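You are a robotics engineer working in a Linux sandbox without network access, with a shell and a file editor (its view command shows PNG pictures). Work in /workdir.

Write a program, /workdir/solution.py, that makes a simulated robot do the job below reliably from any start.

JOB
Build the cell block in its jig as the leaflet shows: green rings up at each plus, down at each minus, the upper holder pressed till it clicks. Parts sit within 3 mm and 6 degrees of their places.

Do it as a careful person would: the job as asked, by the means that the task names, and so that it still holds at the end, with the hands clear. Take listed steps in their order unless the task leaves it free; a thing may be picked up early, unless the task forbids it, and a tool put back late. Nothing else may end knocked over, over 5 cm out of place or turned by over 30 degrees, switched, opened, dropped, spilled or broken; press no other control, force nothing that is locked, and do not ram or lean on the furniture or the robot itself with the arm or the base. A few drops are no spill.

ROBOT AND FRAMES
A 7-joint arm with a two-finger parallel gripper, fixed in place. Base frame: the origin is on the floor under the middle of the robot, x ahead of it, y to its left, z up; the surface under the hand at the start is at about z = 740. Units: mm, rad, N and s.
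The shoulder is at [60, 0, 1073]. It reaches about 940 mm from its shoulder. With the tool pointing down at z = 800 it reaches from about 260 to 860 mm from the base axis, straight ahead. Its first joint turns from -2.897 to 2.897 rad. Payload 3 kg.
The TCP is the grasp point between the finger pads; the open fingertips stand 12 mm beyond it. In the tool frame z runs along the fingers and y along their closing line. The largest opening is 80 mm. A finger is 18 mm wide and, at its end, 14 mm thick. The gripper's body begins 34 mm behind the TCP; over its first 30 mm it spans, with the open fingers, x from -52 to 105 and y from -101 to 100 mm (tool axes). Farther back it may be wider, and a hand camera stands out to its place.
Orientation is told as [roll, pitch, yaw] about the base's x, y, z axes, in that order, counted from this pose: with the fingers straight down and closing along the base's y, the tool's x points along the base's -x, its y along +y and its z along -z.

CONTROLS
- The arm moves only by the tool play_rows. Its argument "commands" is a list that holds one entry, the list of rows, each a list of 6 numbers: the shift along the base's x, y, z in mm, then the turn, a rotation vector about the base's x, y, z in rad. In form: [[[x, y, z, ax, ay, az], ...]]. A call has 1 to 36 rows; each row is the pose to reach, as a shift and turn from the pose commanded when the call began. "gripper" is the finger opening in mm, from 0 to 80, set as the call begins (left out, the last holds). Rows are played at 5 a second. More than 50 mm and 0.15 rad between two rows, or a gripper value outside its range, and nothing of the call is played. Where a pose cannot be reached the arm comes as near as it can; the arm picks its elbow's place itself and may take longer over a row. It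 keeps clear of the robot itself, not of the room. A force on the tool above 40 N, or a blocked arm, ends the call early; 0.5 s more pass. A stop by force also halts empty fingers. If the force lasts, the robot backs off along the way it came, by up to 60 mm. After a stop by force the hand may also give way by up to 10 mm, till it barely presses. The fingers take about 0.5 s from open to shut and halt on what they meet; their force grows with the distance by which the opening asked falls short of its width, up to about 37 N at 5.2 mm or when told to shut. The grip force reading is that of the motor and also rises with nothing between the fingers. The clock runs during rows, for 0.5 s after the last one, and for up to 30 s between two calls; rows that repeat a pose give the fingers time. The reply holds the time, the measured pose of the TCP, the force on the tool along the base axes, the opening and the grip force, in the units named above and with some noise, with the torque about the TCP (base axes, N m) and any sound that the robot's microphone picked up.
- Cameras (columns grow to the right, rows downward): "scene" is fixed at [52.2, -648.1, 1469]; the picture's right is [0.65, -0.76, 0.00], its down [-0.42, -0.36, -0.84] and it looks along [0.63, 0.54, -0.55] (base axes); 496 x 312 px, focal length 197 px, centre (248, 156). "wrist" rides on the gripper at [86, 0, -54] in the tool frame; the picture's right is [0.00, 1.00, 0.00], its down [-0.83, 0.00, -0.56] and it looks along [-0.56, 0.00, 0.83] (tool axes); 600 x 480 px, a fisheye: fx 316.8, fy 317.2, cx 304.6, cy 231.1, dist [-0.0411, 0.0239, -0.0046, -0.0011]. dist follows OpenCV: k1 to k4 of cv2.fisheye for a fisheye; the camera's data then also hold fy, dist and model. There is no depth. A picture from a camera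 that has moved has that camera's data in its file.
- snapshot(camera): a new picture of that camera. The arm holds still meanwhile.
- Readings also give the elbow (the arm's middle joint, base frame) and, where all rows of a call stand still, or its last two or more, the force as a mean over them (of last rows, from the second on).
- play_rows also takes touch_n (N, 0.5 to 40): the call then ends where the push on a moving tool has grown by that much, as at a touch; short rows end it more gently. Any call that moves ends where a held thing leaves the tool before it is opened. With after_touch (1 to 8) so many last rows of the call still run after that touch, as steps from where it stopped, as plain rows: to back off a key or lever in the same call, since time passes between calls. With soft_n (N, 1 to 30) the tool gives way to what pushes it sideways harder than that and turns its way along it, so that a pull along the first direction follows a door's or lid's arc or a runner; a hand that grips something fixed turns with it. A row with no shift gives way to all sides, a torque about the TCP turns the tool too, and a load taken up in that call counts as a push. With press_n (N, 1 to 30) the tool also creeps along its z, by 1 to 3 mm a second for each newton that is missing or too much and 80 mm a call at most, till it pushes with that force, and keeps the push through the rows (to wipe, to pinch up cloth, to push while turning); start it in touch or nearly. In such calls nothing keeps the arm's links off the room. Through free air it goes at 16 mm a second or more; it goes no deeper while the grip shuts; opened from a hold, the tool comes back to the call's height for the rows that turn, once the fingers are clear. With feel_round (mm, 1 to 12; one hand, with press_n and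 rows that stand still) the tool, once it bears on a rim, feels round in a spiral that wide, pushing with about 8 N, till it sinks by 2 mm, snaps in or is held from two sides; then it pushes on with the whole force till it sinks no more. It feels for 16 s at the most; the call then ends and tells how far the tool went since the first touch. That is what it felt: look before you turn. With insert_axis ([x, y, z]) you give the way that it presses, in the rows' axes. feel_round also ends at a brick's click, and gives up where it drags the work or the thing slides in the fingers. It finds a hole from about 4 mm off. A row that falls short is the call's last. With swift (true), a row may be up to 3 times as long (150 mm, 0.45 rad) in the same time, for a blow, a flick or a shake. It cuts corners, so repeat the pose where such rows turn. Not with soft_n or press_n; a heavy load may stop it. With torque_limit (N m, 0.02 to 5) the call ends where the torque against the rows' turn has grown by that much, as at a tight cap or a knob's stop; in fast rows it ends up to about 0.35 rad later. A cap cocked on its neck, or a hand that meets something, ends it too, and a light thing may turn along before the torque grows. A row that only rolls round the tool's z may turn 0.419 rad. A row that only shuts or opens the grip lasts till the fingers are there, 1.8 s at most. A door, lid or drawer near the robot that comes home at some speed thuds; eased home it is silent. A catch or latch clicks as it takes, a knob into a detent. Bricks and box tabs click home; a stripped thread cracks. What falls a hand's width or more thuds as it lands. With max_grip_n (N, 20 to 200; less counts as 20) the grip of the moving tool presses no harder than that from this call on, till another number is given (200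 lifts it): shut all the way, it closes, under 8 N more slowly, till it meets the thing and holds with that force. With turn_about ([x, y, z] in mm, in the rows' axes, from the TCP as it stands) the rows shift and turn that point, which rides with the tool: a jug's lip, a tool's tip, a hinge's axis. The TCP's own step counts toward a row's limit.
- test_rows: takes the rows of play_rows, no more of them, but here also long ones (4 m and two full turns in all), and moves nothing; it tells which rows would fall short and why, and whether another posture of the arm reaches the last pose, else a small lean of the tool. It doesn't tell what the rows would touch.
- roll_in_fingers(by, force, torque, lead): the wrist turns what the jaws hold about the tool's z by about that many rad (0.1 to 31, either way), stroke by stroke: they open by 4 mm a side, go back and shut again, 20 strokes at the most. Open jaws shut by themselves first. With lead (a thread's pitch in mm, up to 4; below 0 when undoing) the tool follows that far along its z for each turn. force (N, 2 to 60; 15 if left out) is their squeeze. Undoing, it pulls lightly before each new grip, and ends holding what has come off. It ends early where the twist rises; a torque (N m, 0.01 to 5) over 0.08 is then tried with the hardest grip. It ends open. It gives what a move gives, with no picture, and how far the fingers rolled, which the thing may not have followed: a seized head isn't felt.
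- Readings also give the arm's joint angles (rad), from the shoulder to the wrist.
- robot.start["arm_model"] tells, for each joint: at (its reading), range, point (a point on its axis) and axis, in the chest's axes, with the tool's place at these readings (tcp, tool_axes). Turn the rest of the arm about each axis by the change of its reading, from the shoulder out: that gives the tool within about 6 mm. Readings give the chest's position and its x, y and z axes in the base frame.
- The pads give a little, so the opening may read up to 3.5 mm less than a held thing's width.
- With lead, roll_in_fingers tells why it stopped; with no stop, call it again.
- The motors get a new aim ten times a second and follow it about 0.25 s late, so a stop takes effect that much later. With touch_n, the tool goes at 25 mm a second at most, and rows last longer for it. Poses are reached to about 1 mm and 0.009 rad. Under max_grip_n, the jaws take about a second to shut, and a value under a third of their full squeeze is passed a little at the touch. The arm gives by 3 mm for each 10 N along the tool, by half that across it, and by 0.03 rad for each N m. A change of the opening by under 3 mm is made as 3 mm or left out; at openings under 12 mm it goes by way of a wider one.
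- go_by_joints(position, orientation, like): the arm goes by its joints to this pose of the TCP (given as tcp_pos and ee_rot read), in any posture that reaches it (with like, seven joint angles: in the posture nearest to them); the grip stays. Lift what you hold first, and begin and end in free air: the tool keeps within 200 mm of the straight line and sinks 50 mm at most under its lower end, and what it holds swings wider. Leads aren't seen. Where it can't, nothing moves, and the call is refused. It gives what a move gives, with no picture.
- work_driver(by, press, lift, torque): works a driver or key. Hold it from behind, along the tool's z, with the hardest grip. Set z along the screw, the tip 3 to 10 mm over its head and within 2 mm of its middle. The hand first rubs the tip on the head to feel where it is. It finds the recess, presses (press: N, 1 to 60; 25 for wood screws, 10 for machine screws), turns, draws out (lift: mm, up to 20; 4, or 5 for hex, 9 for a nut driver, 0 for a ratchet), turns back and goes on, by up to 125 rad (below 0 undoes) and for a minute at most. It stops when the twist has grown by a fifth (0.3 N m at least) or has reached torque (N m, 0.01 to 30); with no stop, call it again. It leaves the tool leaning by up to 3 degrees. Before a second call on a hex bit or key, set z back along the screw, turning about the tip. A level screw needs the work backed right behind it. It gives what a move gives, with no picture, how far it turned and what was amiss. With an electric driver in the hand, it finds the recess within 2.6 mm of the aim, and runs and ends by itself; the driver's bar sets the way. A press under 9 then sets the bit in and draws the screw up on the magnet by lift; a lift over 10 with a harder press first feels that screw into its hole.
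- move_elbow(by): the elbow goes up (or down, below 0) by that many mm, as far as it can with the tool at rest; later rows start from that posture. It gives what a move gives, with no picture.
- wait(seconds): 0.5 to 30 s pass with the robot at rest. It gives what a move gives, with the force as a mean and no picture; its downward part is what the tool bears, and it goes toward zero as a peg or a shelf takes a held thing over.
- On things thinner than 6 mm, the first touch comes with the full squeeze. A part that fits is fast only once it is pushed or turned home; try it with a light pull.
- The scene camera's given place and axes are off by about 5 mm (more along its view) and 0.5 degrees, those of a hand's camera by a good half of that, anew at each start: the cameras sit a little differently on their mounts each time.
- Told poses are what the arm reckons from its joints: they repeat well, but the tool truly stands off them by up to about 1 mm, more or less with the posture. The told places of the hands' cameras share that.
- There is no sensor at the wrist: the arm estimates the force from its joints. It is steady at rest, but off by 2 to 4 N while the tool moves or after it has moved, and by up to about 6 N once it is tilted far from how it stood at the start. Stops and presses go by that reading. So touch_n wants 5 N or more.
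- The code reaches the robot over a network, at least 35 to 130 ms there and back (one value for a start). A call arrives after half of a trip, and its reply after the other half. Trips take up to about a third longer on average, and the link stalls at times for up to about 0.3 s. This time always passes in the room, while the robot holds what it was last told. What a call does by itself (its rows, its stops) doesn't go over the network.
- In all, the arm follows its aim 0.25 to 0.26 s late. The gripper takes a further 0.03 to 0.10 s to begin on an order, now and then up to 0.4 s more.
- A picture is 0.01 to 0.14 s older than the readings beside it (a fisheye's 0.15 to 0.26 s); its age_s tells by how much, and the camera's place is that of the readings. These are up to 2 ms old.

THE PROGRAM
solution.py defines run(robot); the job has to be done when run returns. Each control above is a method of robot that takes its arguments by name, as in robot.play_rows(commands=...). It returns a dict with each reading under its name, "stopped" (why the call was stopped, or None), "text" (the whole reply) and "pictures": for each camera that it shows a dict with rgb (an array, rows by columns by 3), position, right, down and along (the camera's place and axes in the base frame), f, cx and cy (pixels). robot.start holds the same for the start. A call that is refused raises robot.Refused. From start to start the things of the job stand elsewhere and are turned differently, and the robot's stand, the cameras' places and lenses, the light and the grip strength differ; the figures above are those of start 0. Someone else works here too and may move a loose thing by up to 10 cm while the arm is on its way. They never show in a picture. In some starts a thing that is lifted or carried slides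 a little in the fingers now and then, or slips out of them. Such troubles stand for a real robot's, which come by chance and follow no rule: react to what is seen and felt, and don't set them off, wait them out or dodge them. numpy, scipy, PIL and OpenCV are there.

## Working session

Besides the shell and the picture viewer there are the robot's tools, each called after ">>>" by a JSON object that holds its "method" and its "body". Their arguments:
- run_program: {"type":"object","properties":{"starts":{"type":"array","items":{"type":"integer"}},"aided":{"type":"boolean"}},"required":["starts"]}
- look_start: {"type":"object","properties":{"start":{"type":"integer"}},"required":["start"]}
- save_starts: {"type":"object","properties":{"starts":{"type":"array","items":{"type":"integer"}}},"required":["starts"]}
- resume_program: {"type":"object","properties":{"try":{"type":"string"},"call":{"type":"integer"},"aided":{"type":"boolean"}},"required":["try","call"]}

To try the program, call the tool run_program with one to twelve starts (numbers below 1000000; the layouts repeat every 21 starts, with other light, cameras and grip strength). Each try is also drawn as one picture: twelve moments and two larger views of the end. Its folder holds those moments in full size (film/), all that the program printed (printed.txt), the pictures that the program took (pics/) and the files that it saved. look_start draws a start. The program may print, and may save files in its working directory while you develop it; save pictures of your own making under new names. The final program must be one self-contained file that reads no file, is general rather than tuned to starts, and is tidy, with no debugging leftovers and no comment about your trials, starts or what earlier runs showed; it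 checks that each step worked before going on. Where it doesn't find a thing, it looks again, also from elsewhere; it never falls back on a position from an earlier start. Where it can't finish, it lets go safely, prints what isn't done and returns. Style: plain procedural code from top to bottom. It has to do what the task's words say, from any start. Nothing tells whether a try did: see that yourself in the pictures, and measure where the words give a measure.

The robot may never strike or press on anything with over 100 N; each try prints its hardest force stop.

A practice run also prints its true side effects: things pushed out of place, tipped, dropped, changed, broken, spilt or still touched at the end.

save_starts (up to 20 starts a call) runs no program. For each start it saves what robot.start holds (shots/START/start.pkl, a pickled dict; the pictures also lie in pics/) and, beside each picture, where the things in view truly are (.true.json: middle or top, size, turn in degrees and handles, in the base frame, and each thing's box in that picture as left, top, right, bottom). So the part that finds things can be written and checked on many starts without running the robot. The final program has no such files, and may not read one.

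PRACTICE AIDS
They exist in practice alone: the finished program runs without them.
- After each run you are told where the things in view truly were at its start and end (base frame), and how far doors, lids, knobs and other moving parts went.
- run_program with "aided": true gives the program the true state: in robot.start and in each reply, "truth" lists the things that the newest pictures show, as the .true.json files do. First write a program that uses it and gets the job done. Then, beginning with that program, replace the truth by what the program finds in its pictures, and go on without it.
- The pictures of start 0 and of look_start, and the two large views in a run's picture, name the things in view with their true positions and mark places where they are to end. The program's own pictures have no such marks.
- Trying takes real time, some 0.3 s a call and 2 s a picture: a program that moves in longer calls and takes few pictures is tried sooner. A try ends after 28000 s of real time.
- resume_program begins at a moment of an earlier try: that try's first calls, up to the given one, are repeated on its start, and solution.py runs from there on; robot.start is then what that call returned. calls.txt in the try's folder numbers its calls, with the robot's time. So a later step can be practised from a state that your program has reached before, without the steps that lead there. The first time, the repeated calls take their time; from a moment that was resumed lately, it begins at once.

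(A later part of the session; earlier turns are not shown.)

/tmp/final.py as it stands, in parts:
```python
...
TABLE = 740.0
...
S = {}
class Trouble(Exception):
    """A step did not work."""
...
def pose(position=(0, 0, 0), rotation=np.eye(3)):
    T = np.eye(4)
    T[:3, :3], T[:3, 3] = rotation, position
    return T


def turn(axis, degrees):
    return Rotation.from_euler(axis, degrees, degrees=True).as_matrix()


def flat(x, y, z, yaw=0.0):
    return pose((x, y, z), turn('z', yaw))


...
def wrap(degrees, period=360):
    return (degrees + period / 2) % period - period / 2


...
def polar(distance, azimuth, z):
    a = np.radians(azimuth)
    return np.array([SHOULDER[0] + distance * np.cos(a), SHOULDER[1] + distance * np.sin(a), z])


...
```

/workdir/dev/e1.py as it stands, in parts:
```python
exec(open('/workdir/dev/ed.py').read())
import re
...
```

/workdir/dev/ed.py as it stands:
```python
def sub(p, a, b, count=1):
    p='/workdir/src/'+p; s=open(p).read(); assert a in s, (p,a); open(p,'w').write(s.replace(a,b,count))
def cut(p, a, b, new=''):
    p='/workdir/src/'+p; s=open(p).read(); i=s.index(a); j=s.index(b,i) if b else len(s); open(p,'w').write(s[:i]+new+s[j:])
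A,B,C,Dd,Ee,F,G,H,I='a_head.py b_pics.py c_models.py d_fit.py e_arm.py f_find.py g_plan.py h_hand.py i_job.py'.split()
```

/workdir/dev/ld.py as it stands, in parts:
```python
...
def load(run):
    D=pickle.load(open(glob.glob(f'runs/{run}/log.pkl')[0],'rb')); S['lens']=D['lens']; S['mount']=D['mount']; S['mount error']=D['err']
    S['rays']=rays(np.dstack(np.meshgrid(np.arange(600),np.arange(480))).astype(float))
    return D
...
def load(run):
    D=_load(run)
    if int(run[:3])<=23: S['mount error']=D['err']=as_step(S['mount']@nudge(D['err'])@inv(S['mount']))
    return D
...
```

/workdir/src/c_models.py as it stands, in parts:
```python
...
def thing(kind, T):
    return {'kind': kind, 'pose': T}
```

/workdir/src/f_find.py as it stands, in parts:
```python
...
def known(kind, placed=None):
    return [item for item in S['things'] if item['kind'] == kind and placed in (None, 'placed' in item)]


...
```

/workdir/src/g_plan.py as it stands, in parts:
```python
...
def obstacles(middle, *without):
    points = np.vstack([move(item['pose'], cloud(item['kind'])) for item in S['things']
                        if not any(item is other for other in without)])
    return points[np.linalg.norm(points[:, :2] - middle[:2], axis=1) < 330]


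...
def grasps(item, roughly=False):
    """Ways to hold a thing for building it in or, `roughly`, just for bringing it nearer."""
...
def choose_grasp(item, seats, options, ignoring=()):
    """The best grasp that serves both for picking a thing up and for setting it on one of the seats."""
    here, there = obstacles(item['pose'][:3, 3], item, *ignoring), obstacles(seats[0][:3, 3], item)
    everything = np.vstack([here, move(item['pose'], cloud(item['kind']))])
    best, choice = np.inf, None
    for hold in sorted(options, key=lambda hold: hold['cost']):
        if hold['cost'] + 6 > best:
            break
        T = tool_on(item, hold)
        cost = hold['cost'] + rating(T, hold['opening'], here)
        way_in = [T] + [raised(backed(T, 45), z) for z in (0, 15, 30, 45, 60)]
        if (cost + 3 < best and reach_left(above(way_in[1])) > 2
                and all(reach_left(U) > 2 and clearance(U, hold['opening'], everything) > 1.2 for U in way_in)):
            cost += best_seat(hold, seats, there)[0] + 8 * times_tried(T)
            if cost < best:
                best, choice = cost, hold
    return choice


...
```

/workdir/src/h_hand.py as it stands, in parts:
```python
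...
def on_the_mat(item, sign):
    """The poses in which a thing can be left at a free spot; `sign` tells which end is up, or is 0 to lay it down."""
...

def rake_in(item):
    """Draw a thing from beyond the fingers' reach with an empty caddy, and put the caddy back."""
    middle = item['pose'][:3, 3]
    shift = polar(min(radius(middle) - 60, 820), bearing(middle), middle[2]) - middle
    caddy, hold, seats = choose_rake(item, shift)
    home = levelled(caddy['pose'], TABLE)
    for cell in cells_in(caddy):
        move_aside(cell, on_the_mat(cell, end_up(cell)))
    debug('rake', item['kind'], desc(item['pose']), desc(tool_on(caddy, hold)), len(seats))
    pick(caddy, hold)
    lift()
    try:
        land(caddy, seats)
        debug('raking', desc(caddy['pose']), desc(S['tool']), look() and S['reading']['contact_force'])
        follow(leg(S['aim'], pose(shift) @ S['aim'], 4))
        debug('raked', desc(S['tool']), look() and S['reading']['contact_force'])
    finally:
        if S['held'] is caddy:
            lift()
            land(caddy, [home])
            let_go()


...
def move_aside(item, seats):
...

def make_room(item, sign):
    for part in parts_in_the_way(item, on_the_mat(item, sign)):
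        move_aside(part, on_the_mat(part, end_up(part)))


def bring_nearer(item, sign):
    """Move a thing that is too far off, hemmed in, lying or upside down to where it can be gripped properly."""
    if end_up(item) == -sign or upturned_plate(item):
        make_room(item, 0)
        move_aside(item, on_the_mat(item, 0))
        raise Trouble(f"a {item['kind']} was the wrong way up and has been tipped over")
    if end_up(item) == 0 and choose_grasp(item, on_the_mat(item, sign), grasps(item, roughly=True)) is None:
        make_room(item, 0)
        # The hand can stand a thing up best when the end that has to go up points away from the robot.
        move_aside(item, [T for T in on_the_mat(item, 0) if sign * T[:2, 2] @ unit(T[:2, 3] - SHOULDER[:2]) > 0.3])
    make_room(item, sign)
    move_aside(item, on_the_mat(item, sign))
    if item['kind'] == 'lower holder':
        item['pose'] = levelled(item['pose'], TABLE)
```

View /workdir/runs/060_start99/film.png

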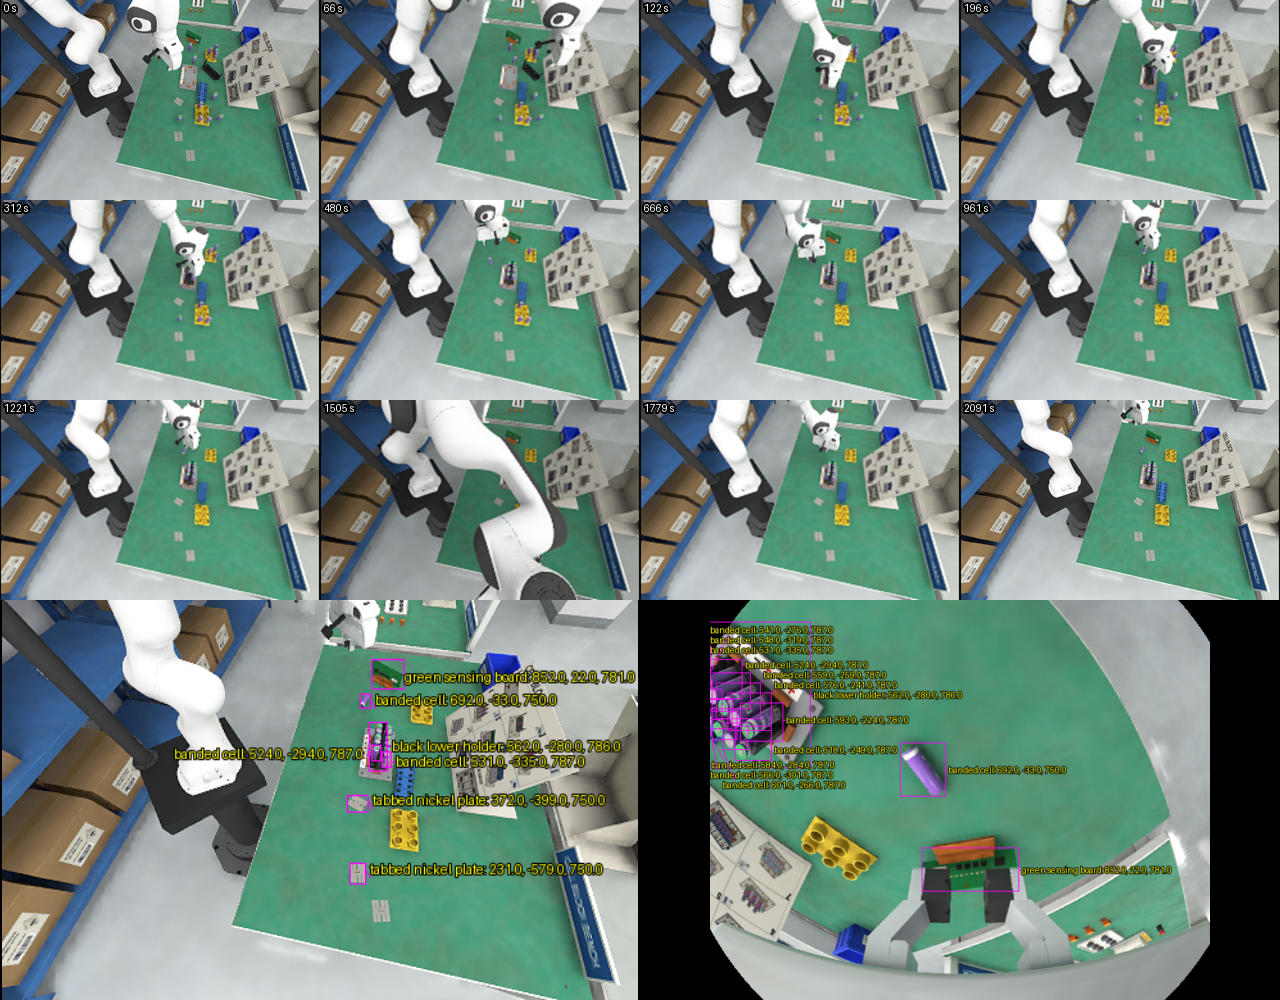

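```bash
cd /workdir && grep -B6 -A4 "passed its limit" runs/060_start90/full.txt | cut -c1-170; echo; grep -B48 "would not go in" runs/060_start91/full.txt | cut -c1-170; echo; grep -B7 -A12 "missed" runs/060_start94/full.txt | cut -c1-170
```

```text
[435 p98] resting [ 0.11 -0.01  4.27] 0.94
[442 p98] press 3 [-0.21  0.13  5.42] [-1.7, 0.5, 3.4]
[443 p98] press 1 [-0.01  0.23  5.32] [-4.4, -0.1, 9.3]
[444 p98] press -1 [0.19 0.23 5.22] [-5.1, -0.5, 11.4]
[445 p98] press -3 [0.49 0.33 4.82] [-3.9, 0.9, 14.5]
[446 p98] press -5 [0.89 0.03 4.22] [-4.5, 0.9, 17.9]
[447 p98] >> stopped in row 3: the force on the tool passed its limit at  {'heard': 'snap'} [645.6, 99.3, 837.2]
[447 p98] press -7 [0.99 0.33 0.72] [0.5, 0.4, -0.7]
[450 p99] placed [ 1.22  0.07 -0.26] [0.   0.   0.39] 0.91
[450 p99] CHECKPOINT 
[450 p99] STEP nickel plate 1

[410 p85] CHECKPOINT 
[410 p85] STEP nickel plate 2
[412 p86] base [0.06 0.14 0.66 0.   0.   0.04] 1.0
[412 p86] PART plate [ 524.52 -323.31  740.46] [-33.18   0.     0.  ] [ 0. -0. 15.]
[414 p87] locate plate [ 0.25 -0.3   0.93] 0.88
[416 p88] locate plate [ 0.26 -0.19 -0.74] 0.94
[416 p88] locate plate [-0.19  0.12  0.29] 0.91
[423 p88] pick plate [-0.33 -0.04 -0.45  0.11 -0.   -0.03] width 0.6 40.3
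[426 p89] grip [ 0.91 -0.03 -0.89  0.1  -4.69  0.02] [0.85, 0.84, 0.78, 0.78, -0.12, -0.12, -0.12, 0.88, 0.83, 0.78, 0.78]
[426 p89] base [ 0.03 -0.39  0.52  0.    0.    0.14] 0.9
[432 p89] settled [-0.1   0.18 -0.07 -0.18 -0.4  -0.13] [0.6, 2.1, -2.5]
[433 p89] down [ 0.26 -0.22 -3.26 -0.18 -0.4  -0.13] [1.1, 1.9, -2.1]
[435 p90] grip [ 0.03  0.02 -0.    0.08  0.03  0.05] [1.0, 0.94, 0.88, 0.83, -0.12, -0.12, -0.12, 0.88, 0.88, 0.83, 0.83]
[435 p90] base [-0.18  0.14  0.39  0.    0.   -0.07] 0.85
[441 p90] settled [ 0.29  0.27  0.13  0.08  0.15 -0.15] [0.2, 0.9, -2.4]
[442 p90] down [ 0.45  0.08 -3.07  0.08  0.04 -0.15] [0.0, 0.1, -0.7]
[444 p91] grip [0.01 0.03 0.   0.08 0.04 0.01] [0.95, 0.89, 0.83, 0.83, -0.12, -0.12, -0.12, 0.88, 0.88, 0.83, 0.83]
[444 p91] base [-0.13  0.03  0.39  0.    0.    0.  ] 0.94
[446 p91] settled [ 0.23 -0.08  0.13  0.16  0.19 -0.13] [1.4, 0.8, -2.6]
[447 p91] down [ 0.59 -0.37 -3.06  0.16  0.19 -0.13] [0.5, 1.1, -1.2]
[449 p92] grip [ 0.01 -0.02  0.    0.01  0.   -0.02] [0.95, 0.94, 0.88, 0.83, -0.12, -0.12, -0.12, 0.88, 0.88, 0.83, 0.83]
[449 p92] base [ 0.14 -0.08  0.47  0.    0.   -0.05] 0.94
[455 p92] settled [ 0.1  -0.24  0.09 -0.24  0.19 -0.09] [0.7, 2.1, -2.1]
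[456 p92] down [ 0.05  0.17 -3.02 -0.24  0.08 -0.09] [-0.3, 2.0, -1.4]
[458 p93] grip [ 0.07 -0.09 -0.   -0.1  -0.04  0.06] [0.95, 0.94, 0.88, 0.83, -0.12, -0.12, -0.12, 0.82, 0.88, 0.83, 0.83]
[458 p93] base [-0.04  0.1   0.2   0.    0.    0.1 ] 0.89
[464 p93] settled [ 0.35 -0.28  0.84  0.15 -0.08  0.19] [-0.1, 0.6, -0.7]
[465 p93] down [ 0.66 -0.07 -3.05  0.15 -0.19  0.19] [-0.1, 0.0, 0.5]
[467 p94] grip [ 0.    0.07 -0.    0.09  0.01 -0.01] [0.95, 0.89, 0.83, 0.83, -0.12, -0.12, -0.12, 0.81, 0.88, 0.83, 0.83]
[467 p94] base [ 0.17 -0.27 -0.06  0.    0.   -0.01] 0.95
[473 p94] settled [-0.66  0.75  0.09  0.02 -0.52  0.11] [1.2, 2.3, -2.2]
[474 p94] down [-0.05  0.17 -3.67  0.13 -0.23  0.17] [0.6, 2.3, -0.1]
[476 p95] grip [-0.05 -0.01 -0.   -0.    0.02  0.05] [0.95, 0.94, 0.88, 0.83, -0.12, -0.12, -0.12, 0.88, 0.88, 0.83, 0.83]
[476 p95] base [-0.04  0.39  0.13  0.    0.   -0.03] 0.95
[482 p95] settled [-0.03  0.24 -0.36 -0.01  0.18 -0.15] [1.5, 1.7, -1.8]
[483 p95] down [ 0.31 -0.24 -3.25  0.27  0.01 -0.09] [0.7, 1.3, -0.8]
[485 p96] grip [ 0.02  0.01 -0.    0.01 -0.02 -0.06] [0.95, 0.94, 0.88, 0.83, -0.12, -0.12, -0.12, 0.81, 0.88, 0.83, 0.83]
[485 p96] base [-0.23 -0.26  0.35  0.    0.   -0.03] 0.95
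[491 p96] settled [ 0.37  0.02  0.29  0.27 -0.   -0.18] [-0.3, 0.6, -0.9]
[492 p96] down [ 0.36  0.04 -3.33  0.28  0.28 -0.3 ] [-1.0, 0.8, 0.8]
[494 p97] grip [-0.03  0.06 -0.    0.03  0.1   0.09] [0.94, 0.94, 0.88, 0.82, -0.12, -0.12, -0.12, 0.88, 0.88, 0.82, 0.82]
[494 p97] base [0.12 0.11 0.35 0.   0.   0.04] 0.93
[500 p97] settled [-0.57  0.14  0.02 -0.11 -0.02  0.12] [0.3, 1.2, -1.4]
[501 p97] down [-0.32 -0.04 -3.07 -0.11 -0.02  0.12] [-0.8, -0.3, -0.7]
[503 p98] grip [ 0.01 -0.01 -0.    0.08 -0.01 -0.03] [0.94, 0.88, 0.82, 0.82, -0.12, -0.12, -0.12, 0.88, 0.88, 0.82, 0.82]
[503 p98] base [ 0.03 -0.02  0.24  0.    0.    0.03] 0.84
[509 p98] settled [ 0.67  0.1   0.7  -0.03 -0.09  0.12] [0.9, 1.3, -1.2]
[510 p98] down [ 0.69 -0.47 -3.31  0.21  0.14  0.01] [0.9, 2.2, -0.6]
nickel plate 2: the plate would not go in

[386 p79] STEP nickel plate 1
[388 p80] base [ 0.02  0.26  0.86  0.    0.   -0.01] 0.98
[388 p80] PART plate [ 771.02 -451.1   739.48] [112.54 -27.71 -11.5 ] [ 0.   0.  17.5]
[390 p81] locate plate [-0.23 -0.41  0.95] 0.96
[392 p82] locate plate [-0.22  0.02 -0.1 ] 0.88
[392 p82] locate plate [0.1  0.02 0.28] 0.92
[396 p82] pick plate [-0.14  0.06 -0.41  0.07 -0.03  0.08] width 0.0 32.7
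nickel plate 1: the fingers missed the plate
[417 p91] CHECKPOINT stock
[417 p91] STEP nickel plate 1
[419 p91] straight [0.885, -0.197, 0.031, 2.435, 0.009, 0.904, -0.007] [-0.23  0.13 -0.6 ]
[421 p92] base [-0.09  0.    0.99  0.    0.   -0.03] 0.99
[421 p92] PART plate [ 712.67 -459.65  740.68] [-64.94  -6.34  -2.96] [ 0.   -0.   15.58]
[424 p93] locate plate [ 1.23 -0.11 -0.17] 0.94
[426 p94] locate plate [0.51 0.03 0.06] 0.94
[426 p94] locate plate [-0.26  0.13  0.19] 0.93
[429 p94] pick plate [-0.24  0.15  0.47  0.09  0.01 -0.24] width 0.7 44.9
[433 p95] grip [ 0.5  -0.03  0.   -0.1  -0.38 -0.03] [0.78, 0.72, 0.66, 0.66, 0.66, -0.12, -0.12, 0.74, 0.66, 0.71, -0.12]
[433 p95] base [-0.   -0.35  0.41  0.    0.   -0.06] 0.98
[439 p95] settled [-0.39 -0.3   0.16 -0.25  0.14 -0.3 ] [-1.0, -0.1, 1.0]
```

```bash
cd /workdir && cat > /tmp/e.py <<'E'
exec(open('/workdir/dev/ed.py').read())
sub(G,"obstacles(seats[0][:3, 3], item)\n    everything","obstacles(seats[0][:3, 3], item, *ignoring)\n    everything")
cut(H,"        # The hand can stand a thing up best when","    make_room(item, sign)\n","        move_aside(item, ready_to_stand(item, sign))\n")
sub(H,'''def rake_in(item):''','''def ready_to_stand(item, sign):
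    """The poses in which a lying thing can be laid down so that the hand can then stand it up."""
    upright, laid = on_the_mat(item, sign), [thing(item['kind'], T) for T in on_the_mat(item, 0)]
    for most in (25, np.inf):
        poses = [copy['pose'] for copy in laid if choose_grasp(
            copy, upright, [hold for hold in grasps(copy, roughly=True) if hold['cost'] < most], [item])]
        if poses:
            return poses
    raise Trouble(f"there is no room to stand the {item['kind']} up")


def rake_in(item):''')
E
python /tmp/e.py; cat > dev/t102.py <<'E'
exec(open('dev/ld.py').read())
import zlib
run='060_start99'; D=load(run)
S.update(pickle.loads(zlib.decompress(open(f'runs/{run}/state_425.pkl','rb').read())))
cell=known('cell',placed=False)[0]; S['tried']=[]
S['things']=[t for t in S['things'] if t['kind'] in('jig','leaflet')]
h=thing('lower holder',flat(700,100,772.9,30)@pose(rotation=turn('x',111)))
for it in (cell,h):
  S['things'].append(it)
  for r in range(440,681,40):
    free_spot=lambda w: polar(r,10,TABLE)
    t=time.time()
    try: P=ready_to_stand(it,1)
    except Trouble as e: print(r,e); continue
    print(it['kind'],r,round(time.time()-t),[int(wrap(np.degrees(np.arctan2(T[1,2],T[0,2]))-10)) for T in P])
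  S['things'].pop()
E
time python dev/t102.py
```

```text
cell 440 14 [-85, -70, -55, -40, -25, -10, 5, 20, 35, 50, 65, 80, 95, 110]
cell 480 15 [-85, -70, -55, -40, -25, -10, 5, 20, 35, 50, 65, 80, 95, 110]
cell 520 14 [-85, -70, -55, -40, -25, -10, 5, 20, 35, 50, 65, 80, 95, 110]
cell 560 14 [-85, -70, -55, -40, -25, -10, 5, 20, 35, 50, 65, 80, 95, 110]
cell 600 13 [-85, -70, -55, -40, -25, -10, 5, 20, 35, 50, 65, 80, 95, 110]
cell 640 13 [-85, -70, -55, -40, 50, 65, 80, 95, 110, 125]
cell 680 12 [-85, -70, 65, 80, 95, 110, 125]
lower holder 440 3 [-100, -85, -70, -55, -40, -25, -10, 5, 20, 35, 50, 65, 80, 95, 110, 125, -115]
lower holder 480 3 [-100, -85, -70, -55, -40, -25, -10, 5, 20, 35, 50, 65, 80, 95, 110, 125, -115]
lower holder 520 3 [-100, -85, -70, -55, -40, -25, -10, 5, 20, 35, 50, 65, 80, 95, 110, 125, -130, -115]
lower holder 560 3 [-100, -85, -70, -55, -40, -25, -10, 5, 20, 35, 50, 65, 80, 95, 110, 125, -130, -115]
lower holder 600 3 [-100, -85, -70, -55, -40, -25, -10, 5, 20, 35, 50, 65, 80, 95, 110, 125, -130, -115]
lower holder 640 3 [-100, -85, -70, -55, -40, -25, -10, 5, 20, 35, 50, 65, 80, 95, 110, 125, 140, -130, -115]
lower holder 680 3 [-100, -85, -70, -55, -40, -25, 50, 65, 80, 95, 110, 125, 140, -145, -130, -115]
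real	1m59.107s
user	1m58.405s
sys	0m0.248s
```

```bash
cd /workdir && ls && wc -l src/*.py && ls runs | tail -20 && grep -n "ready_to_stand" -A32 src/h_hand.py | head -120
```

```text
dev
pics
runs
shots
solution.py
src
src_023
src_026
src_031
src_037
src_045
src_050
src_059
start0
  100 src/a_head.py
   91 src/b_pics.py
   78 src/c_models.py
  207 src/d_fit.py
  181 src/e_arm.py
  296 src/f_find.py
  214 src/g_plan.py
  414 src/h_hand.py
  255 src/i_job.py
 1836 total
052_start85
053_start85
054_start85
055_start85
056_start85
057_start85
058_start85
059_start85
060_start88
060_start89
060_start90
060_start91
060_start92
060_start93
060_start94
060_start95
060_start96
060_start97
060_start98
060_start99
320:def ready_to_stand(item, sign):
321-    """The poses in which a lying thing can be laid down so that the hand can then stand it up."""
322-    upright, laid = on_the_mat(item, sign), [thing(item['kind'], T) for T in on_the_mat(item, 0)]
323-    for most in (25, np.inf):
324-        poses = [copy['pose'] for copy in laid if choose_grasp(
325-            copy, upright, [hold for hold in grasps(copy, roughly=True) if hold['cost'] < most], [item])]
326-        if poses:
327-            return poses
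328-    raise Trouble(f"there is no room to stand the {item['kind']} up")
329-
330-
331-def rake_in(item):
332-    """Draw a thing from beyond the fingers' reach with an empty caddy, and put the caddy back."""
333-    middle = item['pose'][:3, 3]
334-    shift = polar(min(radius(middle) - 60, 820), bearing(middle), middle[2]) - middle
335-    caddy, hold, seats = choose_rake(item, shift)
336-    home = levelled(caddy['pose'], TABLE)
337-    for cell in cells_in(caddy):
338-        move_aside(cell, on_the_mat(cell, end_up(cell)))
339-    debug('rake', item['kind'], desc(item['pose']), desc(tool_on(caddy, hold)), len(seats))
340-    pick(caddy, hold)
341-    lift()
342-    try:
343-        land(caddy, seats)
344-        debug('raking', desc(caddy['pose']), desc(S['tool']), look() and S['reading']['contact_force'])
345-        follow(leg(S['aim'], pose(shift) @ S['aim'], 4))
346-        debug('raked', desc(S['tool']), look() and S['reading']['contact_force'])
347-    finally:
348-        if S['held'] is caddy:
349-            lift()
350-            land(caddy, [home])
351-            let_go()
352-
--
410:        move_aside(item, ready_to_stand(item, sign))
411-    make_room(item, sign)
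412-    move_aside(item, on_the_mat(item, sign))
413-    if item['kind'] == 'lower holder':
414-        item['pose'] = levelled(item['pose'], TABLE)
```

```bash
cd /workdir && cat src/a_head.py src/e_arm.py src/g_plan.py
```

```text
"""Build a 2 x 6 cell block in its jig, guided by the hand camera.

Lengths are in mm. A pose is a 4 x 4 matrix in the base frame.
"""
from itertools import product

import cv2
import numpy as np
from scipy.ndimage import gaussian_filter1d, maximum_filter, uniform_filter1d
from scipy.spatial import cKDTree
from scipy.spatial.transform import Rotation

TABLE = 740.0
SHOULDER = np.array([60.0, 0.0, 1073.0])
FINGERS_DOWN = np.diag([-1.0, 1.0, -1.0])

# What the program knows: the robot, its last reading, the pose last commanded,
# the correction of the camera's mount, and the things on the bench.
S = {}


class Trouble(Exception):
    """A step did not work."""


# ---------------------------------------------------------------- poses

def pose(position=(0, 0, 0), rotation=np.eye(3)):
    T = np.eye(4)
    T[:3, :3], T[:3, 3] = rotation, position
    return T


def turn(axis, degrees):
    return Rotation.from_euler(axis, degrees, degrees=True).as_matrix()


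def flat(x, y, z, yaw=0.0):
    return pose((x, y, z), turn('z', yaw))


def nudge(step):
    """The pose of a shift (mm) and a rotation vector (degrees)."""
    return pose(step[:3], Rotation.from_rotvec(np.radians(step[3:])).as_matrix())


def as_step(T):
    return np.r_[T[:3, 3], np.degrees(Rotation.from_matrix(T[:3, :3]).as_rotvec())]


def inv(T):
    return np.linalg.inv(T)


def move(T, points):
    return np.asarray(points, float) @ T[:3, :3].T + T[:3, 3]


def raised(T, height):
    return pose((0, 0, height)) @ T


def backed(T, distance):
    """The tool pose T, drawn back along its fingers."""
    return T @ pose((0, 0, -distance))


def turned(T, rotation, point):
    """T, turned about a point."""
    return pose(point, rotation) @ pose(-point) @ T


def levelled(T, height):
    return flat(T[0, 3], T[1, 3], height, yaw_of(T))


def yaw_of(T):
    return np.degrees(np.arctan2(T[1, 0], T[0, 0]))


def wrap(degrees, period=360):
    return (degrees + period / 2) % period - period / 2


def bearing(point):
    return np.degrees(np.arctan2(point[1] - SHOULDER[1], point[0] - SHOULDER[0]))


def radius(point):
    return np.hypot(point[0] - SHOULDER[0], point[1] - SHOULDER[1])


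def polar(distance, azimuth, z):
    a = np.radians(azimuth)
    return np.array([SHOULDER[0] + distance * np.cos(a), SHOULDER[1] + distance * np.sin(a), z])


def unit(v):
    return v / (np.linalg.norm(v, axis=-1, keepdims=True) + 1e-12)


# ---------------------------------------------------------------- the arm

CRUISE = 920.0


def tool_pose(position, yaw, lean=(0, 0)):
    """Fingers down, turned by yaw, then leant by a level rotation vector (degrees)."""
    return pose(position, nudge([0, 0, 0, *lean, 0])[:3, :3] @ turn('z', yaw) @ FINGERS_DOWN)


def angles_of(T):
    """The yaw and lean of a tool pose; the yaw is counted the way the wrist can turn."""
    axis = np.cross((0, 0, -1), T[:3, 2])
    lean = unit(axis)[:2] * np.degrees(np.arctan2(np.linalg.norm(axis), -T[2, 2]))
    yaw = yaw_of(nudge([0, 0, 0, *-lean, 0])[:3, :3] @ T[:3, :3] @ FINGERS_DOWN)
    middle = bearing(T[:3, 3]) + 45
    return np.r_[middle + wrap(yaw - middle), lean]


def reach_left(T):
    """How far the arm is from its limits, roughly in mm: stretched, folded, or with its wrist about to flip over."""
    z = T[:3, 2]
    flange = T[:3, 3] - 207 * z - SHOULDER
    wrist = flange - 88 * unit(flange - (flange @ z) * z)
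    length, out = np.linalg.norm(wrist), unit(wrist * (1, 1, 0))
    forearm = np.arcsin(wrist[2] / length) - np.arccos(min(1, (length ** 2 + 47600) / (786 * length))) - 0.21
    bend = np.sin(forearm) * (z @ out) - np.cos(forearm) * z[2] + abs(out[0] * z[1] - out[1] * z[0]) / 2
    least_bend = np.interp(length, (610, 680), (0.25, 0.08))
    return min(719 - length, np.linalg.norm(flange[:2]) - 220, max(300 * (bend - least_bend), 1000 * (-z[2] - 0.96)))


def note(reply):
    S['reading'] = reply
    S['heard'] |= set(str(reply.get('heard')).replace(',', ' ').split())
    S['tool'] = pose(reply['tcp_pos'], Rotation.from_euler('xyz', reply['ee_rot']).as_matrix() @ FINGERS_DOWN)


def leg(a, b, pace):
    """Poses along a straight way from a to b, with a soft start and end; pace is in mm per row."""
    qa, qb = np.r_[a[:3, 3], angles_of(a)], np.r_[b[:3, 3], angles_of(b)]
    change = qb - qa
    count = int(max(np.linalg.norm(change[:3]) / pace, (abs(change[3]) + np.linalg.norm(change[4:])) / 6) + 1)
    t = np.arange(1, count + 1) / count
    t = t - 0.35 * np.sin(2 * np.pi * t) / (2 * np.pi)
    return [tool_pose(q[:3], q[3], q[4:]) for q in qa + t[:, None] * change]


def follow(path, **options):
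    """Play these tool poses; returns why the arm stopped early, if it did."""
    while path:
        rows = []
        for T in path[:36]:
            rotation = Rotation.from_matrix(T[:3, :3] @ S['aim'][:3, :3].T).as_rotvec()
            if np.linalg.norm(rotation) > 2.8:
                break
            rows.append([float(x) for x in np.r_[T[:3, 3] - S['aim'][:3, 3], rotation]])
        note(S['robot'].play_rows(commands=[rows], **options))
        S['aim'], path = path[len(rows) - 1], path[len(rows):]
        stopped = S['reading']['stopped'] or ('out of reach' if 'out of reach' in S['reading']['text'] else None)
        if stopped:
            S['aim'] = S['tool']
            if 'left the tool' in stopped and S['held'] is not None:
                item, S['held'] = S['held'], None
                raise Trouble(f"the {item['kind']} slipped out of the fingers")
            return stopped
    return None


def through(*targets, pace=34):
    """The path by way of these poses, with a rest at its end."""
    path = [S['aim']]
    for T in targets:
        path += leg(path[-1], T, pace)
    return path[1:] + [path[-1]] * 2


def must(stopped):
    if stopped:
        raise Trouble(f'the arm stopped: {stopped}')


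def glide(*targets, pace=34, **options):
    """Go through free air by way of these poses."""
    must(follow(through(*targets, pace=pace), **options))


def aloft(T):
    """The pose above T, drawn in from the back of the bench, where the hand can turn and cruise."""
    p = T[:3, 3]
    return pose(polar(min(radius(p), 680), bearing(p), max(p[2], CRUISE)), T[:3, :3])


def above(T):
    return raised(T, max(0, CRUISE - T[2, 3]))


def route(T):
    """The path up, across and down to T."""
    here = S['aim']
    if np.linalg.norm(as_step(inv(here) @ T)[3:]) < 25 and min(here[2, 3], T[2, 3]) >= CRUISE:
        return through(T)
    return through(above(here), aloft(here), aloft(T), above(T), T)


def unwind():
    """Take up the arm's plainest posture, high over the front of the bench."""
    azimuth = bearing(S['aim'][:3, 3])
    follow(route(tool_pose(polar(460, azimuth, 1020), azimuth)))
    for distance, height, aside in product((460, 540), (1020, 1120), (0, -5, 5)):
        T = tool_pose(polar(distance, azimuth + aside, height), azimuth + aside)
        yaw = float(np.radians(azimuth + aside))
        try:
            note(S['robot'].go_by_joints(position=T[:3, 3].tolist(), orientation=[0, 0, yaw],
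                                         like=[yaw, -0.3, 0, 2.55, 0, 0.9, 0]))
        except S['robot'].Refused:
            continue
        S['aim'] = S['tool'] if S['reading']['stopped'] else T
        debug('straight', S['reading']['joint angles'], (S['tool'] - T)[:3, 3])
        return


def straighten_arm():
    """Over many moves the elbow wanders round to the side, or the wrist flips over; bring them back in line."""
    joints = S['reading']['joint angles']
    if abs(joints[2]) > 0.5 or abs(joints[4]) > 2:
        unwind()


def travel(T, **options):
    """Go to T; if a joint comes to its end on the way, start over from the plainest posture."""
    stopped = follow(route(T), **options)
    if stopped == 'out of reach':
        unwind()
        stopped = follow(route(T), **options)
    must(stopped)


def settle(T, slack=0.25):
    """Correct the arm's small errors until the measured pose is T."""
    for _ in range(4):
        error = as_step(inv(S['tool']) @ T)
        if np.linalg.norm(error[:2]) < slack and abs(error[2]) < 2 * slack and abs(error[3:]).max() < slack:
            break
        glide(S['aim'] @ nudge(0.7 * error))
    S['aim'] = T


def fingers(opening, **options):
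    """Set the fingers, and return the opening at which they come to rest."""
    follow([S['aim']] * 4, gripper=float(opening), **options)
    return S['reading']['opening']


def look():
    return make_view(S['robot'].snapshot(camera='wrist')['pictures']['wrist'], S['reading']['opening'])


def look_from(T, **options):
    travel(T, **options)
    return look()


def facing(target, yaw, distance, slant=0.0, lean=(0, 0)):
    """The tool pose whose camera is `distance` from the target, which it sees `slant` off the fingers' line."""
    T = tool_pose((0, 0, 0), yaw, lean)
    sight = np.array([-np.sin(np.radians(slant)), 0, np.cos(np.radians(slant))])
    return pose(target - T[:3, :3] @ (S['mount'][:3, 3] + distance * sight), T[:3, :3])


def within_reach(T):
    """T, shifted toward the robot or away from it as little as the arm needs."""
    p = T[:3, 3]
    shifted = [pose(polar(radius(p) + s, bearing(p), p[2]), T[:3, :3]) for s in sorted(range(-300, 301, 10), key=abs)]
    return max(shifted, key=lambda U: min(reach_left(U), 8))


def look_round(point):
    """Close views of a point from three sides."""
    return [look_from(within_reach(above(facing(point, bearing(point) + yaw, 220, 20))), gripper=80.0)
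            for yaw in (-40, 20, 80)]

# ---------------------------------------------------------------- choosing a grasp

def cloud(kind):
    """Points that fill a thing's shape."""
    clouds = S.setdefault('clouds', {})
    if kind not in clouds:
        points = []
        for part in SHAPES[kind]:
            low, high = np.r_[part['outline'].min(0), part['z'][0]], np.r_[part['outline'].max(0), part['z'][1]]
            axes = [np.linspace(a, b, int((b - a) / 9) + 2) for a, b in zip(low, high)]
            grid = np.stack(np.meshgrid(*axes), -1).reshape(-1, 3)
            edges = part['edges'][:, 0]
            points += [grid[(grid @ part['normals'].T <= part['offsets'] + 0.01).all(1)],
                       edges[(edges[:, 2] > high[2] - 0.01) | (np.arange(len(edges)) % 5 == 0)]]
        clouds[kind] = np.vstack(points)
    return clouds[kind]


def obstacles(middle, *without):
    points = np.vstack([move(item['pose'], cloud(item['kind'])) for item in S['things']
                        if not any(item is other for other in without)])
    return points[np.linalg.norm(points[:, :2] - middle[:2], axis=1) < 330]


def clearance(T, opening, points):
    """The least distance of fingers, hand, camera and wrist from these points and from the bench."""
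    y = opening / 2
    boxes = np.array([[(-9, y, -3), (9, y + 14, 12)], [(-10, y, -34), (10, y + 22, -3)],
                      [(-52, -101, -260), (52, 101, -34)], [(52, -35, -120), (105, 35, -34)]], float)
    wrist = 88 * unit(move(inv(T), SHOULDER) * (1, 1, 0)) - (0, 0, 207)
    up = np.array([T[2, 0], -abs(T[2, 1]), T[2, 2]])
    lowest = T[2, 3] + np.minimum(boxes[:, 0] * up, boxes[:, 1] * up).sum(1).min()
    p = move(inv(T), points[points[:, 2] > lowest - 12])
    gaps = [np.linalg.norm(p - wrist, axis=1).min(initial=82) - 70]
    p[:, 1] = abs(p[:, 1])
    gaps += [np.linalg.norm(p - np.clip(p, low, high), axis=1).min(initial=12) for low, high in boxes]
    return min(*gaps, 4 * (lowest - TABLE))


def grasp(item, point, yaw, tilt, width, room=12, cost=0.0, drop=0.0, roll=0.0, twist=0.0):
    """A way to hold a thing: the tool at a point, tilted about the fingers' closing line.

    The fingers open by `room` more than its `width`. `drop` is how far over its seat the thing has to be let go.
    With `roll` or `twist` the fingers stand askew to the thing, and swing it round by that much as they close.
    """
    T = tool_pose(point, yaw) @ pose(rotation=turn('y', tilt))
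    return {'grip': inv(T) @ item['pose'], 'width': width, 'widest': width + 2 + abs(roll) / 4, 'drop': drop,
            'opening': min(80, width + room + (abs(roll) + abs(twist)) / 2),
            'skew': inv(T) @ turned(T, turn('ZXZ', [yaw + twist, roll, -yaw]), T[:3, 3]),
            'cost': cost + abs(tilt) / 2 + abs(twist) + 2 * abs(roll)}


def tool_on(item, hold):
    """Where the tool has to be for this grasp."""
    return item['pose'] @ inv(hold['grip']) @ hold['skew']


def either_way(largest, steps=(0, 7, 14, 22, 30, 37, 43, 50)):
    return sorted({side * angle for angle in steps for side in BOTH if angle <= largest})


def cell_grasps(cell, roughly):
    middle, axis = cell['pose'][:3, 3], cell['pose'][:3, 2]
    if end_up(cell):
        top, yaws = middle + 35 * end_up(cell) * axis, range(0, 360, 15)
        return ([grasp(cell, top - (0, 0, depth), yaw, tilt, 21, cost=8 - depth, roll=roll)
                 for depth in (8, 0) for yaw in yaws for tilt in either_way(50 if roughly else 30)
                 for roll in either_way(32 * roughly, (0, 12, 24, 32))]
                + [grasp(cell, top + (0, 0, 3.5), yaw, 0, 21, cost=25 + 70 * roughly, drop=8.5) for yaw in yaws])
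    along = np.degrees(np.arctan2(axis[1], axis[0]))
    across = [grasp(cell, middle + x * axis + (0, 0, 6 + abs(tilt) / 30 + high), along + a, tilt, 21,
                    cost=abs(x) / 10 + 3 * high, twist=twist)
              for x in (0, 30, -30) for a in (0, 180) for tilt in either_way(43) for high in (0, 3.5)
              for twist in either_way(30, (0, 15, 30))]
    return across + [grasp(cell, middle + (0, 0, 6 + abs(tilt) / 30), along + a, tilt, 70, cost=15)
                     for a in (90, 270) for tilt in either_way(43)]


def grasps(item, roughly=False):
    """Ways to hold a thing for building it in or, `roughly`, just for bringing it nearer."""
    kind, standing = item['kind'], end_up(item)
    if kind == 'cell':
        return cell_grasps(item, roughly)
    # The grips are worked out on a level copy at the origin; they hold for the thing however it lies.
    copy = thing(kind, pose(rotation=turn('x', 0 if standing == 1 else 90)))
    if kind == 'lower holder' and not standing:
        return [grasp(copy, (x, -along, 7), yaw, tilt, 8.7, 16, abs(along - 40) / 4)
                for x in (78, -78) for along in (28, 40, 50) for yaw in (90, 270) for tilt in either_way(43)]
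    if kind == 'lower holder':
        return [grasp(copy, (x, 0, 74.5 + abs(tilt) / 12), yaw, tilt, 4.6, 18)
                for x in (80, -80) for yaw in (90, 270) for tilt in either_way(43 if roughly else 14)]
    if kind == 'upper holder':
        by_a_tab = [grasp(copy, (x, 0, 15 + abs(tilt) / 12 + abs(roll) / 4), yaw, tilt, 14,
                          cost=30, roll=roll, twist=twist)
                    for x in (84, -84) for yaw in (0, 180) for tilt in either_way(37)
                    for roll in either_way(16, (0, 8, 16)) for twist in either_way(20, (0, 20)) if roughly]
        return by_a_tab + [grasp(copy, (x, 0, 14.5 + abs(tilt) / 15), yaw, tilt, 59.5, cost=abs(x) / 3)
                           for x in either_way(62 * roughly, (0, 24.5, 49, 62)) for yaw in (0, 180)
                           for tilt in either_way(37 if roughly else 22)]
    if kind == 'caddy':
        return [grasp(copy, (x, 0, 23), yaw, tilt, 74)
                for x in (46, -46) for yaw in (0, 180) for tilt in either_way(50)]
    if upturned_plate(item):
        # By its raised edge, and gently, since its lowest edge is pressed on the mat as the fingers swing it round.
        quarters = round(uphill(item) / 90)
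        copy['pose'] = copy['pose'] @ flat(0, 0, 0, 90 * quarters)
        return [dict(grasp(copy, (0, 0, 24.5 if quarters % 2 else 29), yaw, tilt, 0.4, 10, roll=roll), force=20)
                for yaw in (0, 180) for tilt in either_way(37) for roll in either_way(54, (0, 10, 20, 28, 36, 45, 54))]
    if kind == 'plate':
        return [grasp(copy, (0, 0, 15 + abs(tilt) / 12), yaw, tilt, 14 if yaw % 180 else 0.6, 16, yaw % 180 / 6,
                      twist=twist)
                for yaw in range(0, 360, 90 if roughly else 180) for tilt in either_way(43 if roughly else 30)
                for twist in either_way(30 * (roughly and yaw % 180 == 0), (0, 15, 30))]
    if not standing:
        return [grasp(copy, (x, -33, high + min(3, abs(tilt) / 6)), yaw, tilt, 65.8, 14,
                      abs(x) / 4 + abs(tilt) + 2 * abs(twist) + 2 * high, twist=twist)
                for x in either_way(60, (0, 20, 40, 60)) for yaw in (0, 180) for tilt in either_way(37)
                for twist in either_way(12, (0, 12)) for high in (11, 13)]
    if not roughly:
        return [grasp(copy, (0, 0, 67), yaw, 0, 1.6, 18, drop=16) for yaw in (0, 180)]
    return [grasp(copy, (x, 0, 66 + abs(tilt) / 12), yaw, tilt, 1.6, 18, abs(x) / 6 + 2 * abs(twist), twist=twist)
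            for x in either_way(70, (0, 25, 50, 70)) for yaw in (0, 180) for tilt in either_way(50)
            for twist in either_way(25, (0, 7, 14, 20, 25))]


def rating(T, opening, points):
    """What it costs to put the hand at T; infinite where it cannot go."""
    angles = angles_of(T)
    wrist, sideways = angles[0] - bearing(T[:3, 3]), angles[1:] @ unit(T[:2, 3] - SHOULDER[:2])
    reach = min(reach_left(T), reach_left(above(T)))
    if T[2, 2] > -0.6 or abs(wrist - 45) > min(150, 165 - abs(sideways)) or reach < 3:
        return np.inf
    gap = clearance(T, opening, points)
    return np.inf if gap < 1.2 else 40 / gap + abs(wrist - 30) / 60 + 6 * max(0, 8 - reach)


def best_seat(hold, seats, points):
    """Of the poses that a held thing may end in, the one that suits the hand best: (cost, pose)."""
    return min(((rating(raised(seat, hold['drop'] + 1.5) @ inv(hold['grip']), hold['width'] + 6, points), seat)
                for seat in seats), key=lambda option: option[0])


def times_tried(T):
    """How often the hand has gone for a thing at this place, and from this side."""
    steps = [as_step(inv(T) @ earlier) for earlier in S['tried']]
    return sum(np.linalg.norm(step[:3]) < 15 and np.linalg.norm(step[3:]) < 10 for step in steps)


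def choose_grasp(item, seats, options, ignoring=()):
    """The best grasp that serves both for picking a thing up and for setting it on one of the seats."""
    here, there = obstacles(item['pose'][:3, 3], item, *ignoring), obstacles(seats[0][:3, 3], item, *ignoring)
    everything = np.vstack([here, move(item['pose'], cloud(item['kind']))])
    best, choice = np.inf, None
    for hold in sorted(options, key=lambda hold: hold['cost']):
        if hold['cost'] + 6 > best:
            break
        T = tool_on(item, hold)
        cost = hold['cost'] + rating(T, hold['opening'], here)
        way_in = [T] + [raised(backed(T, 45), z) for z in (0, 15, 30, 45, 60)]
        if (cost + 3 < best and reach_left(above(way_in[1])) > 2
                and all(reach_left(U) > 2 and clearance(U, hold['opening'], everything) > 1.2 for U in way_in)):
            cost += best_seat(hold, seats, there)[0] + 8 * times_tried(T)
            if cost < best:
                best, choice = cost, hold
    return choice


def choose_drag(item, distance=90):
    """Where the shut fingers, set on a thing, begin a drag into the open that sweeps up nothing else, and its shift."""
    body = move(item['pose'], cloud(item['kind']))
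    middle, footprint = body.mean(0), cKDTree(body[:, :2])
    others = obstacles(middle, item)
    spots = [middle, middle + 0.6 * (min(body, key=radius) - middle)]
    spots = [np.r_[spot[:2], body[footprint.query_ball_point(spot[:2], 10), 2].max(initial=TABLE)] for spot in spots]
    options = []
    for way in (turn('z', heading)[:, 0] for heading in range(0, 360, 10)):
        gaps = np.array([footprint.query((others - s * way)[:, :2])[0] for s in np.linspace(0, distance, 6)])
        swept = ((gaps[0] > 9) & (gaps.min(0) < 6) | (gaps[-1] < 6)).sum()
        cost = swept - gaps[-1].min(initial=40) + abs(radius(middle + distance * way) - 600) / 5
        if upturned_plate(item):
            # The fingers would slide off its slope, so they come down behind it and push it along.
            spots = [np.r_[(middle - 50 * way)[:2], TABLE + 4]]
        options += [(cost + abs(tilt) / 3 + 25 * k, way,
                     tool_pose(spot + (0, 0, abs(tilt) / 6), yaw) @ pose(rotation=turn('y', tilt)))
                    for k, spot in enumerate(spots) for yaw in range(0, 360, 30)
                    for tilt in either_way(45, (0, 15, 30, 45)) if cost < 120]
    for _, way, T in sorted(options, key=lambda option: option[0]):
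        path = [pose(s * way) @ backed(T, 12) for s in np.linspace(0, distance, 5)]
        if all(rating(U, 0, others) < 20 for U in path + [raised(path[0], 20)]):
            return path[0], distance * way
    return None, None


def rake_poses(item, caddy, overlap, shift):
    """Poses in which a caddy, sloping away from the robot, overlaps a thing's top and can be drawn back by `shift`."""
    body = move(item['pose'], cloud(item['kind']))
    top = np.r_[body[body[:, 2] > body[:, 2].max() - 3, :2].mean(0), body[:, 2].max()]
    others = cKDTree(obstacles(top, item, caddy))
    poses = [flat(*top, bearing(top) + heading) @ pose(rotation=turn('y', slope)) @ flat(overlap - 66, aside, 0, yaw)
             for heading in (0, -15, 15) for slope in (12, 20) for aside in (0, -25, 25) for yaw in (0, 180)]
    steps = np.vstack([np.linspace((0, 0, 0), end, 6) for end in (shift, (0, 0, 120))])
    return [T for T in poses if move(T, cloud('caddy'))[:, 2].min() > TABLE + 1
            and others.query(move(T, cloud('caddy')) + steps[:, None])[0].min() > 8]


def choose_rake(item, shift):
    """The emptiest caddy that reaches over a thing, the grasp for it and the poses in which it does."""
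    for caddy, overlap in product(sorted(known('caddy'), key=lambda caddy: len(cells_in(caddy))), (45, 35, 25, 15, 5)):
        seats = rake_poses(item, caddy, overlap, shift)
        hold = choose_grasp(caddy, seats, grasps(caddy), cells_in(caddy)) if seats and end_up(caddy) == 1 else None
        if hold is not None:
            return caddy, hold, seats
    raise Trouble(f"the {item['kind']} is out of reach")
```

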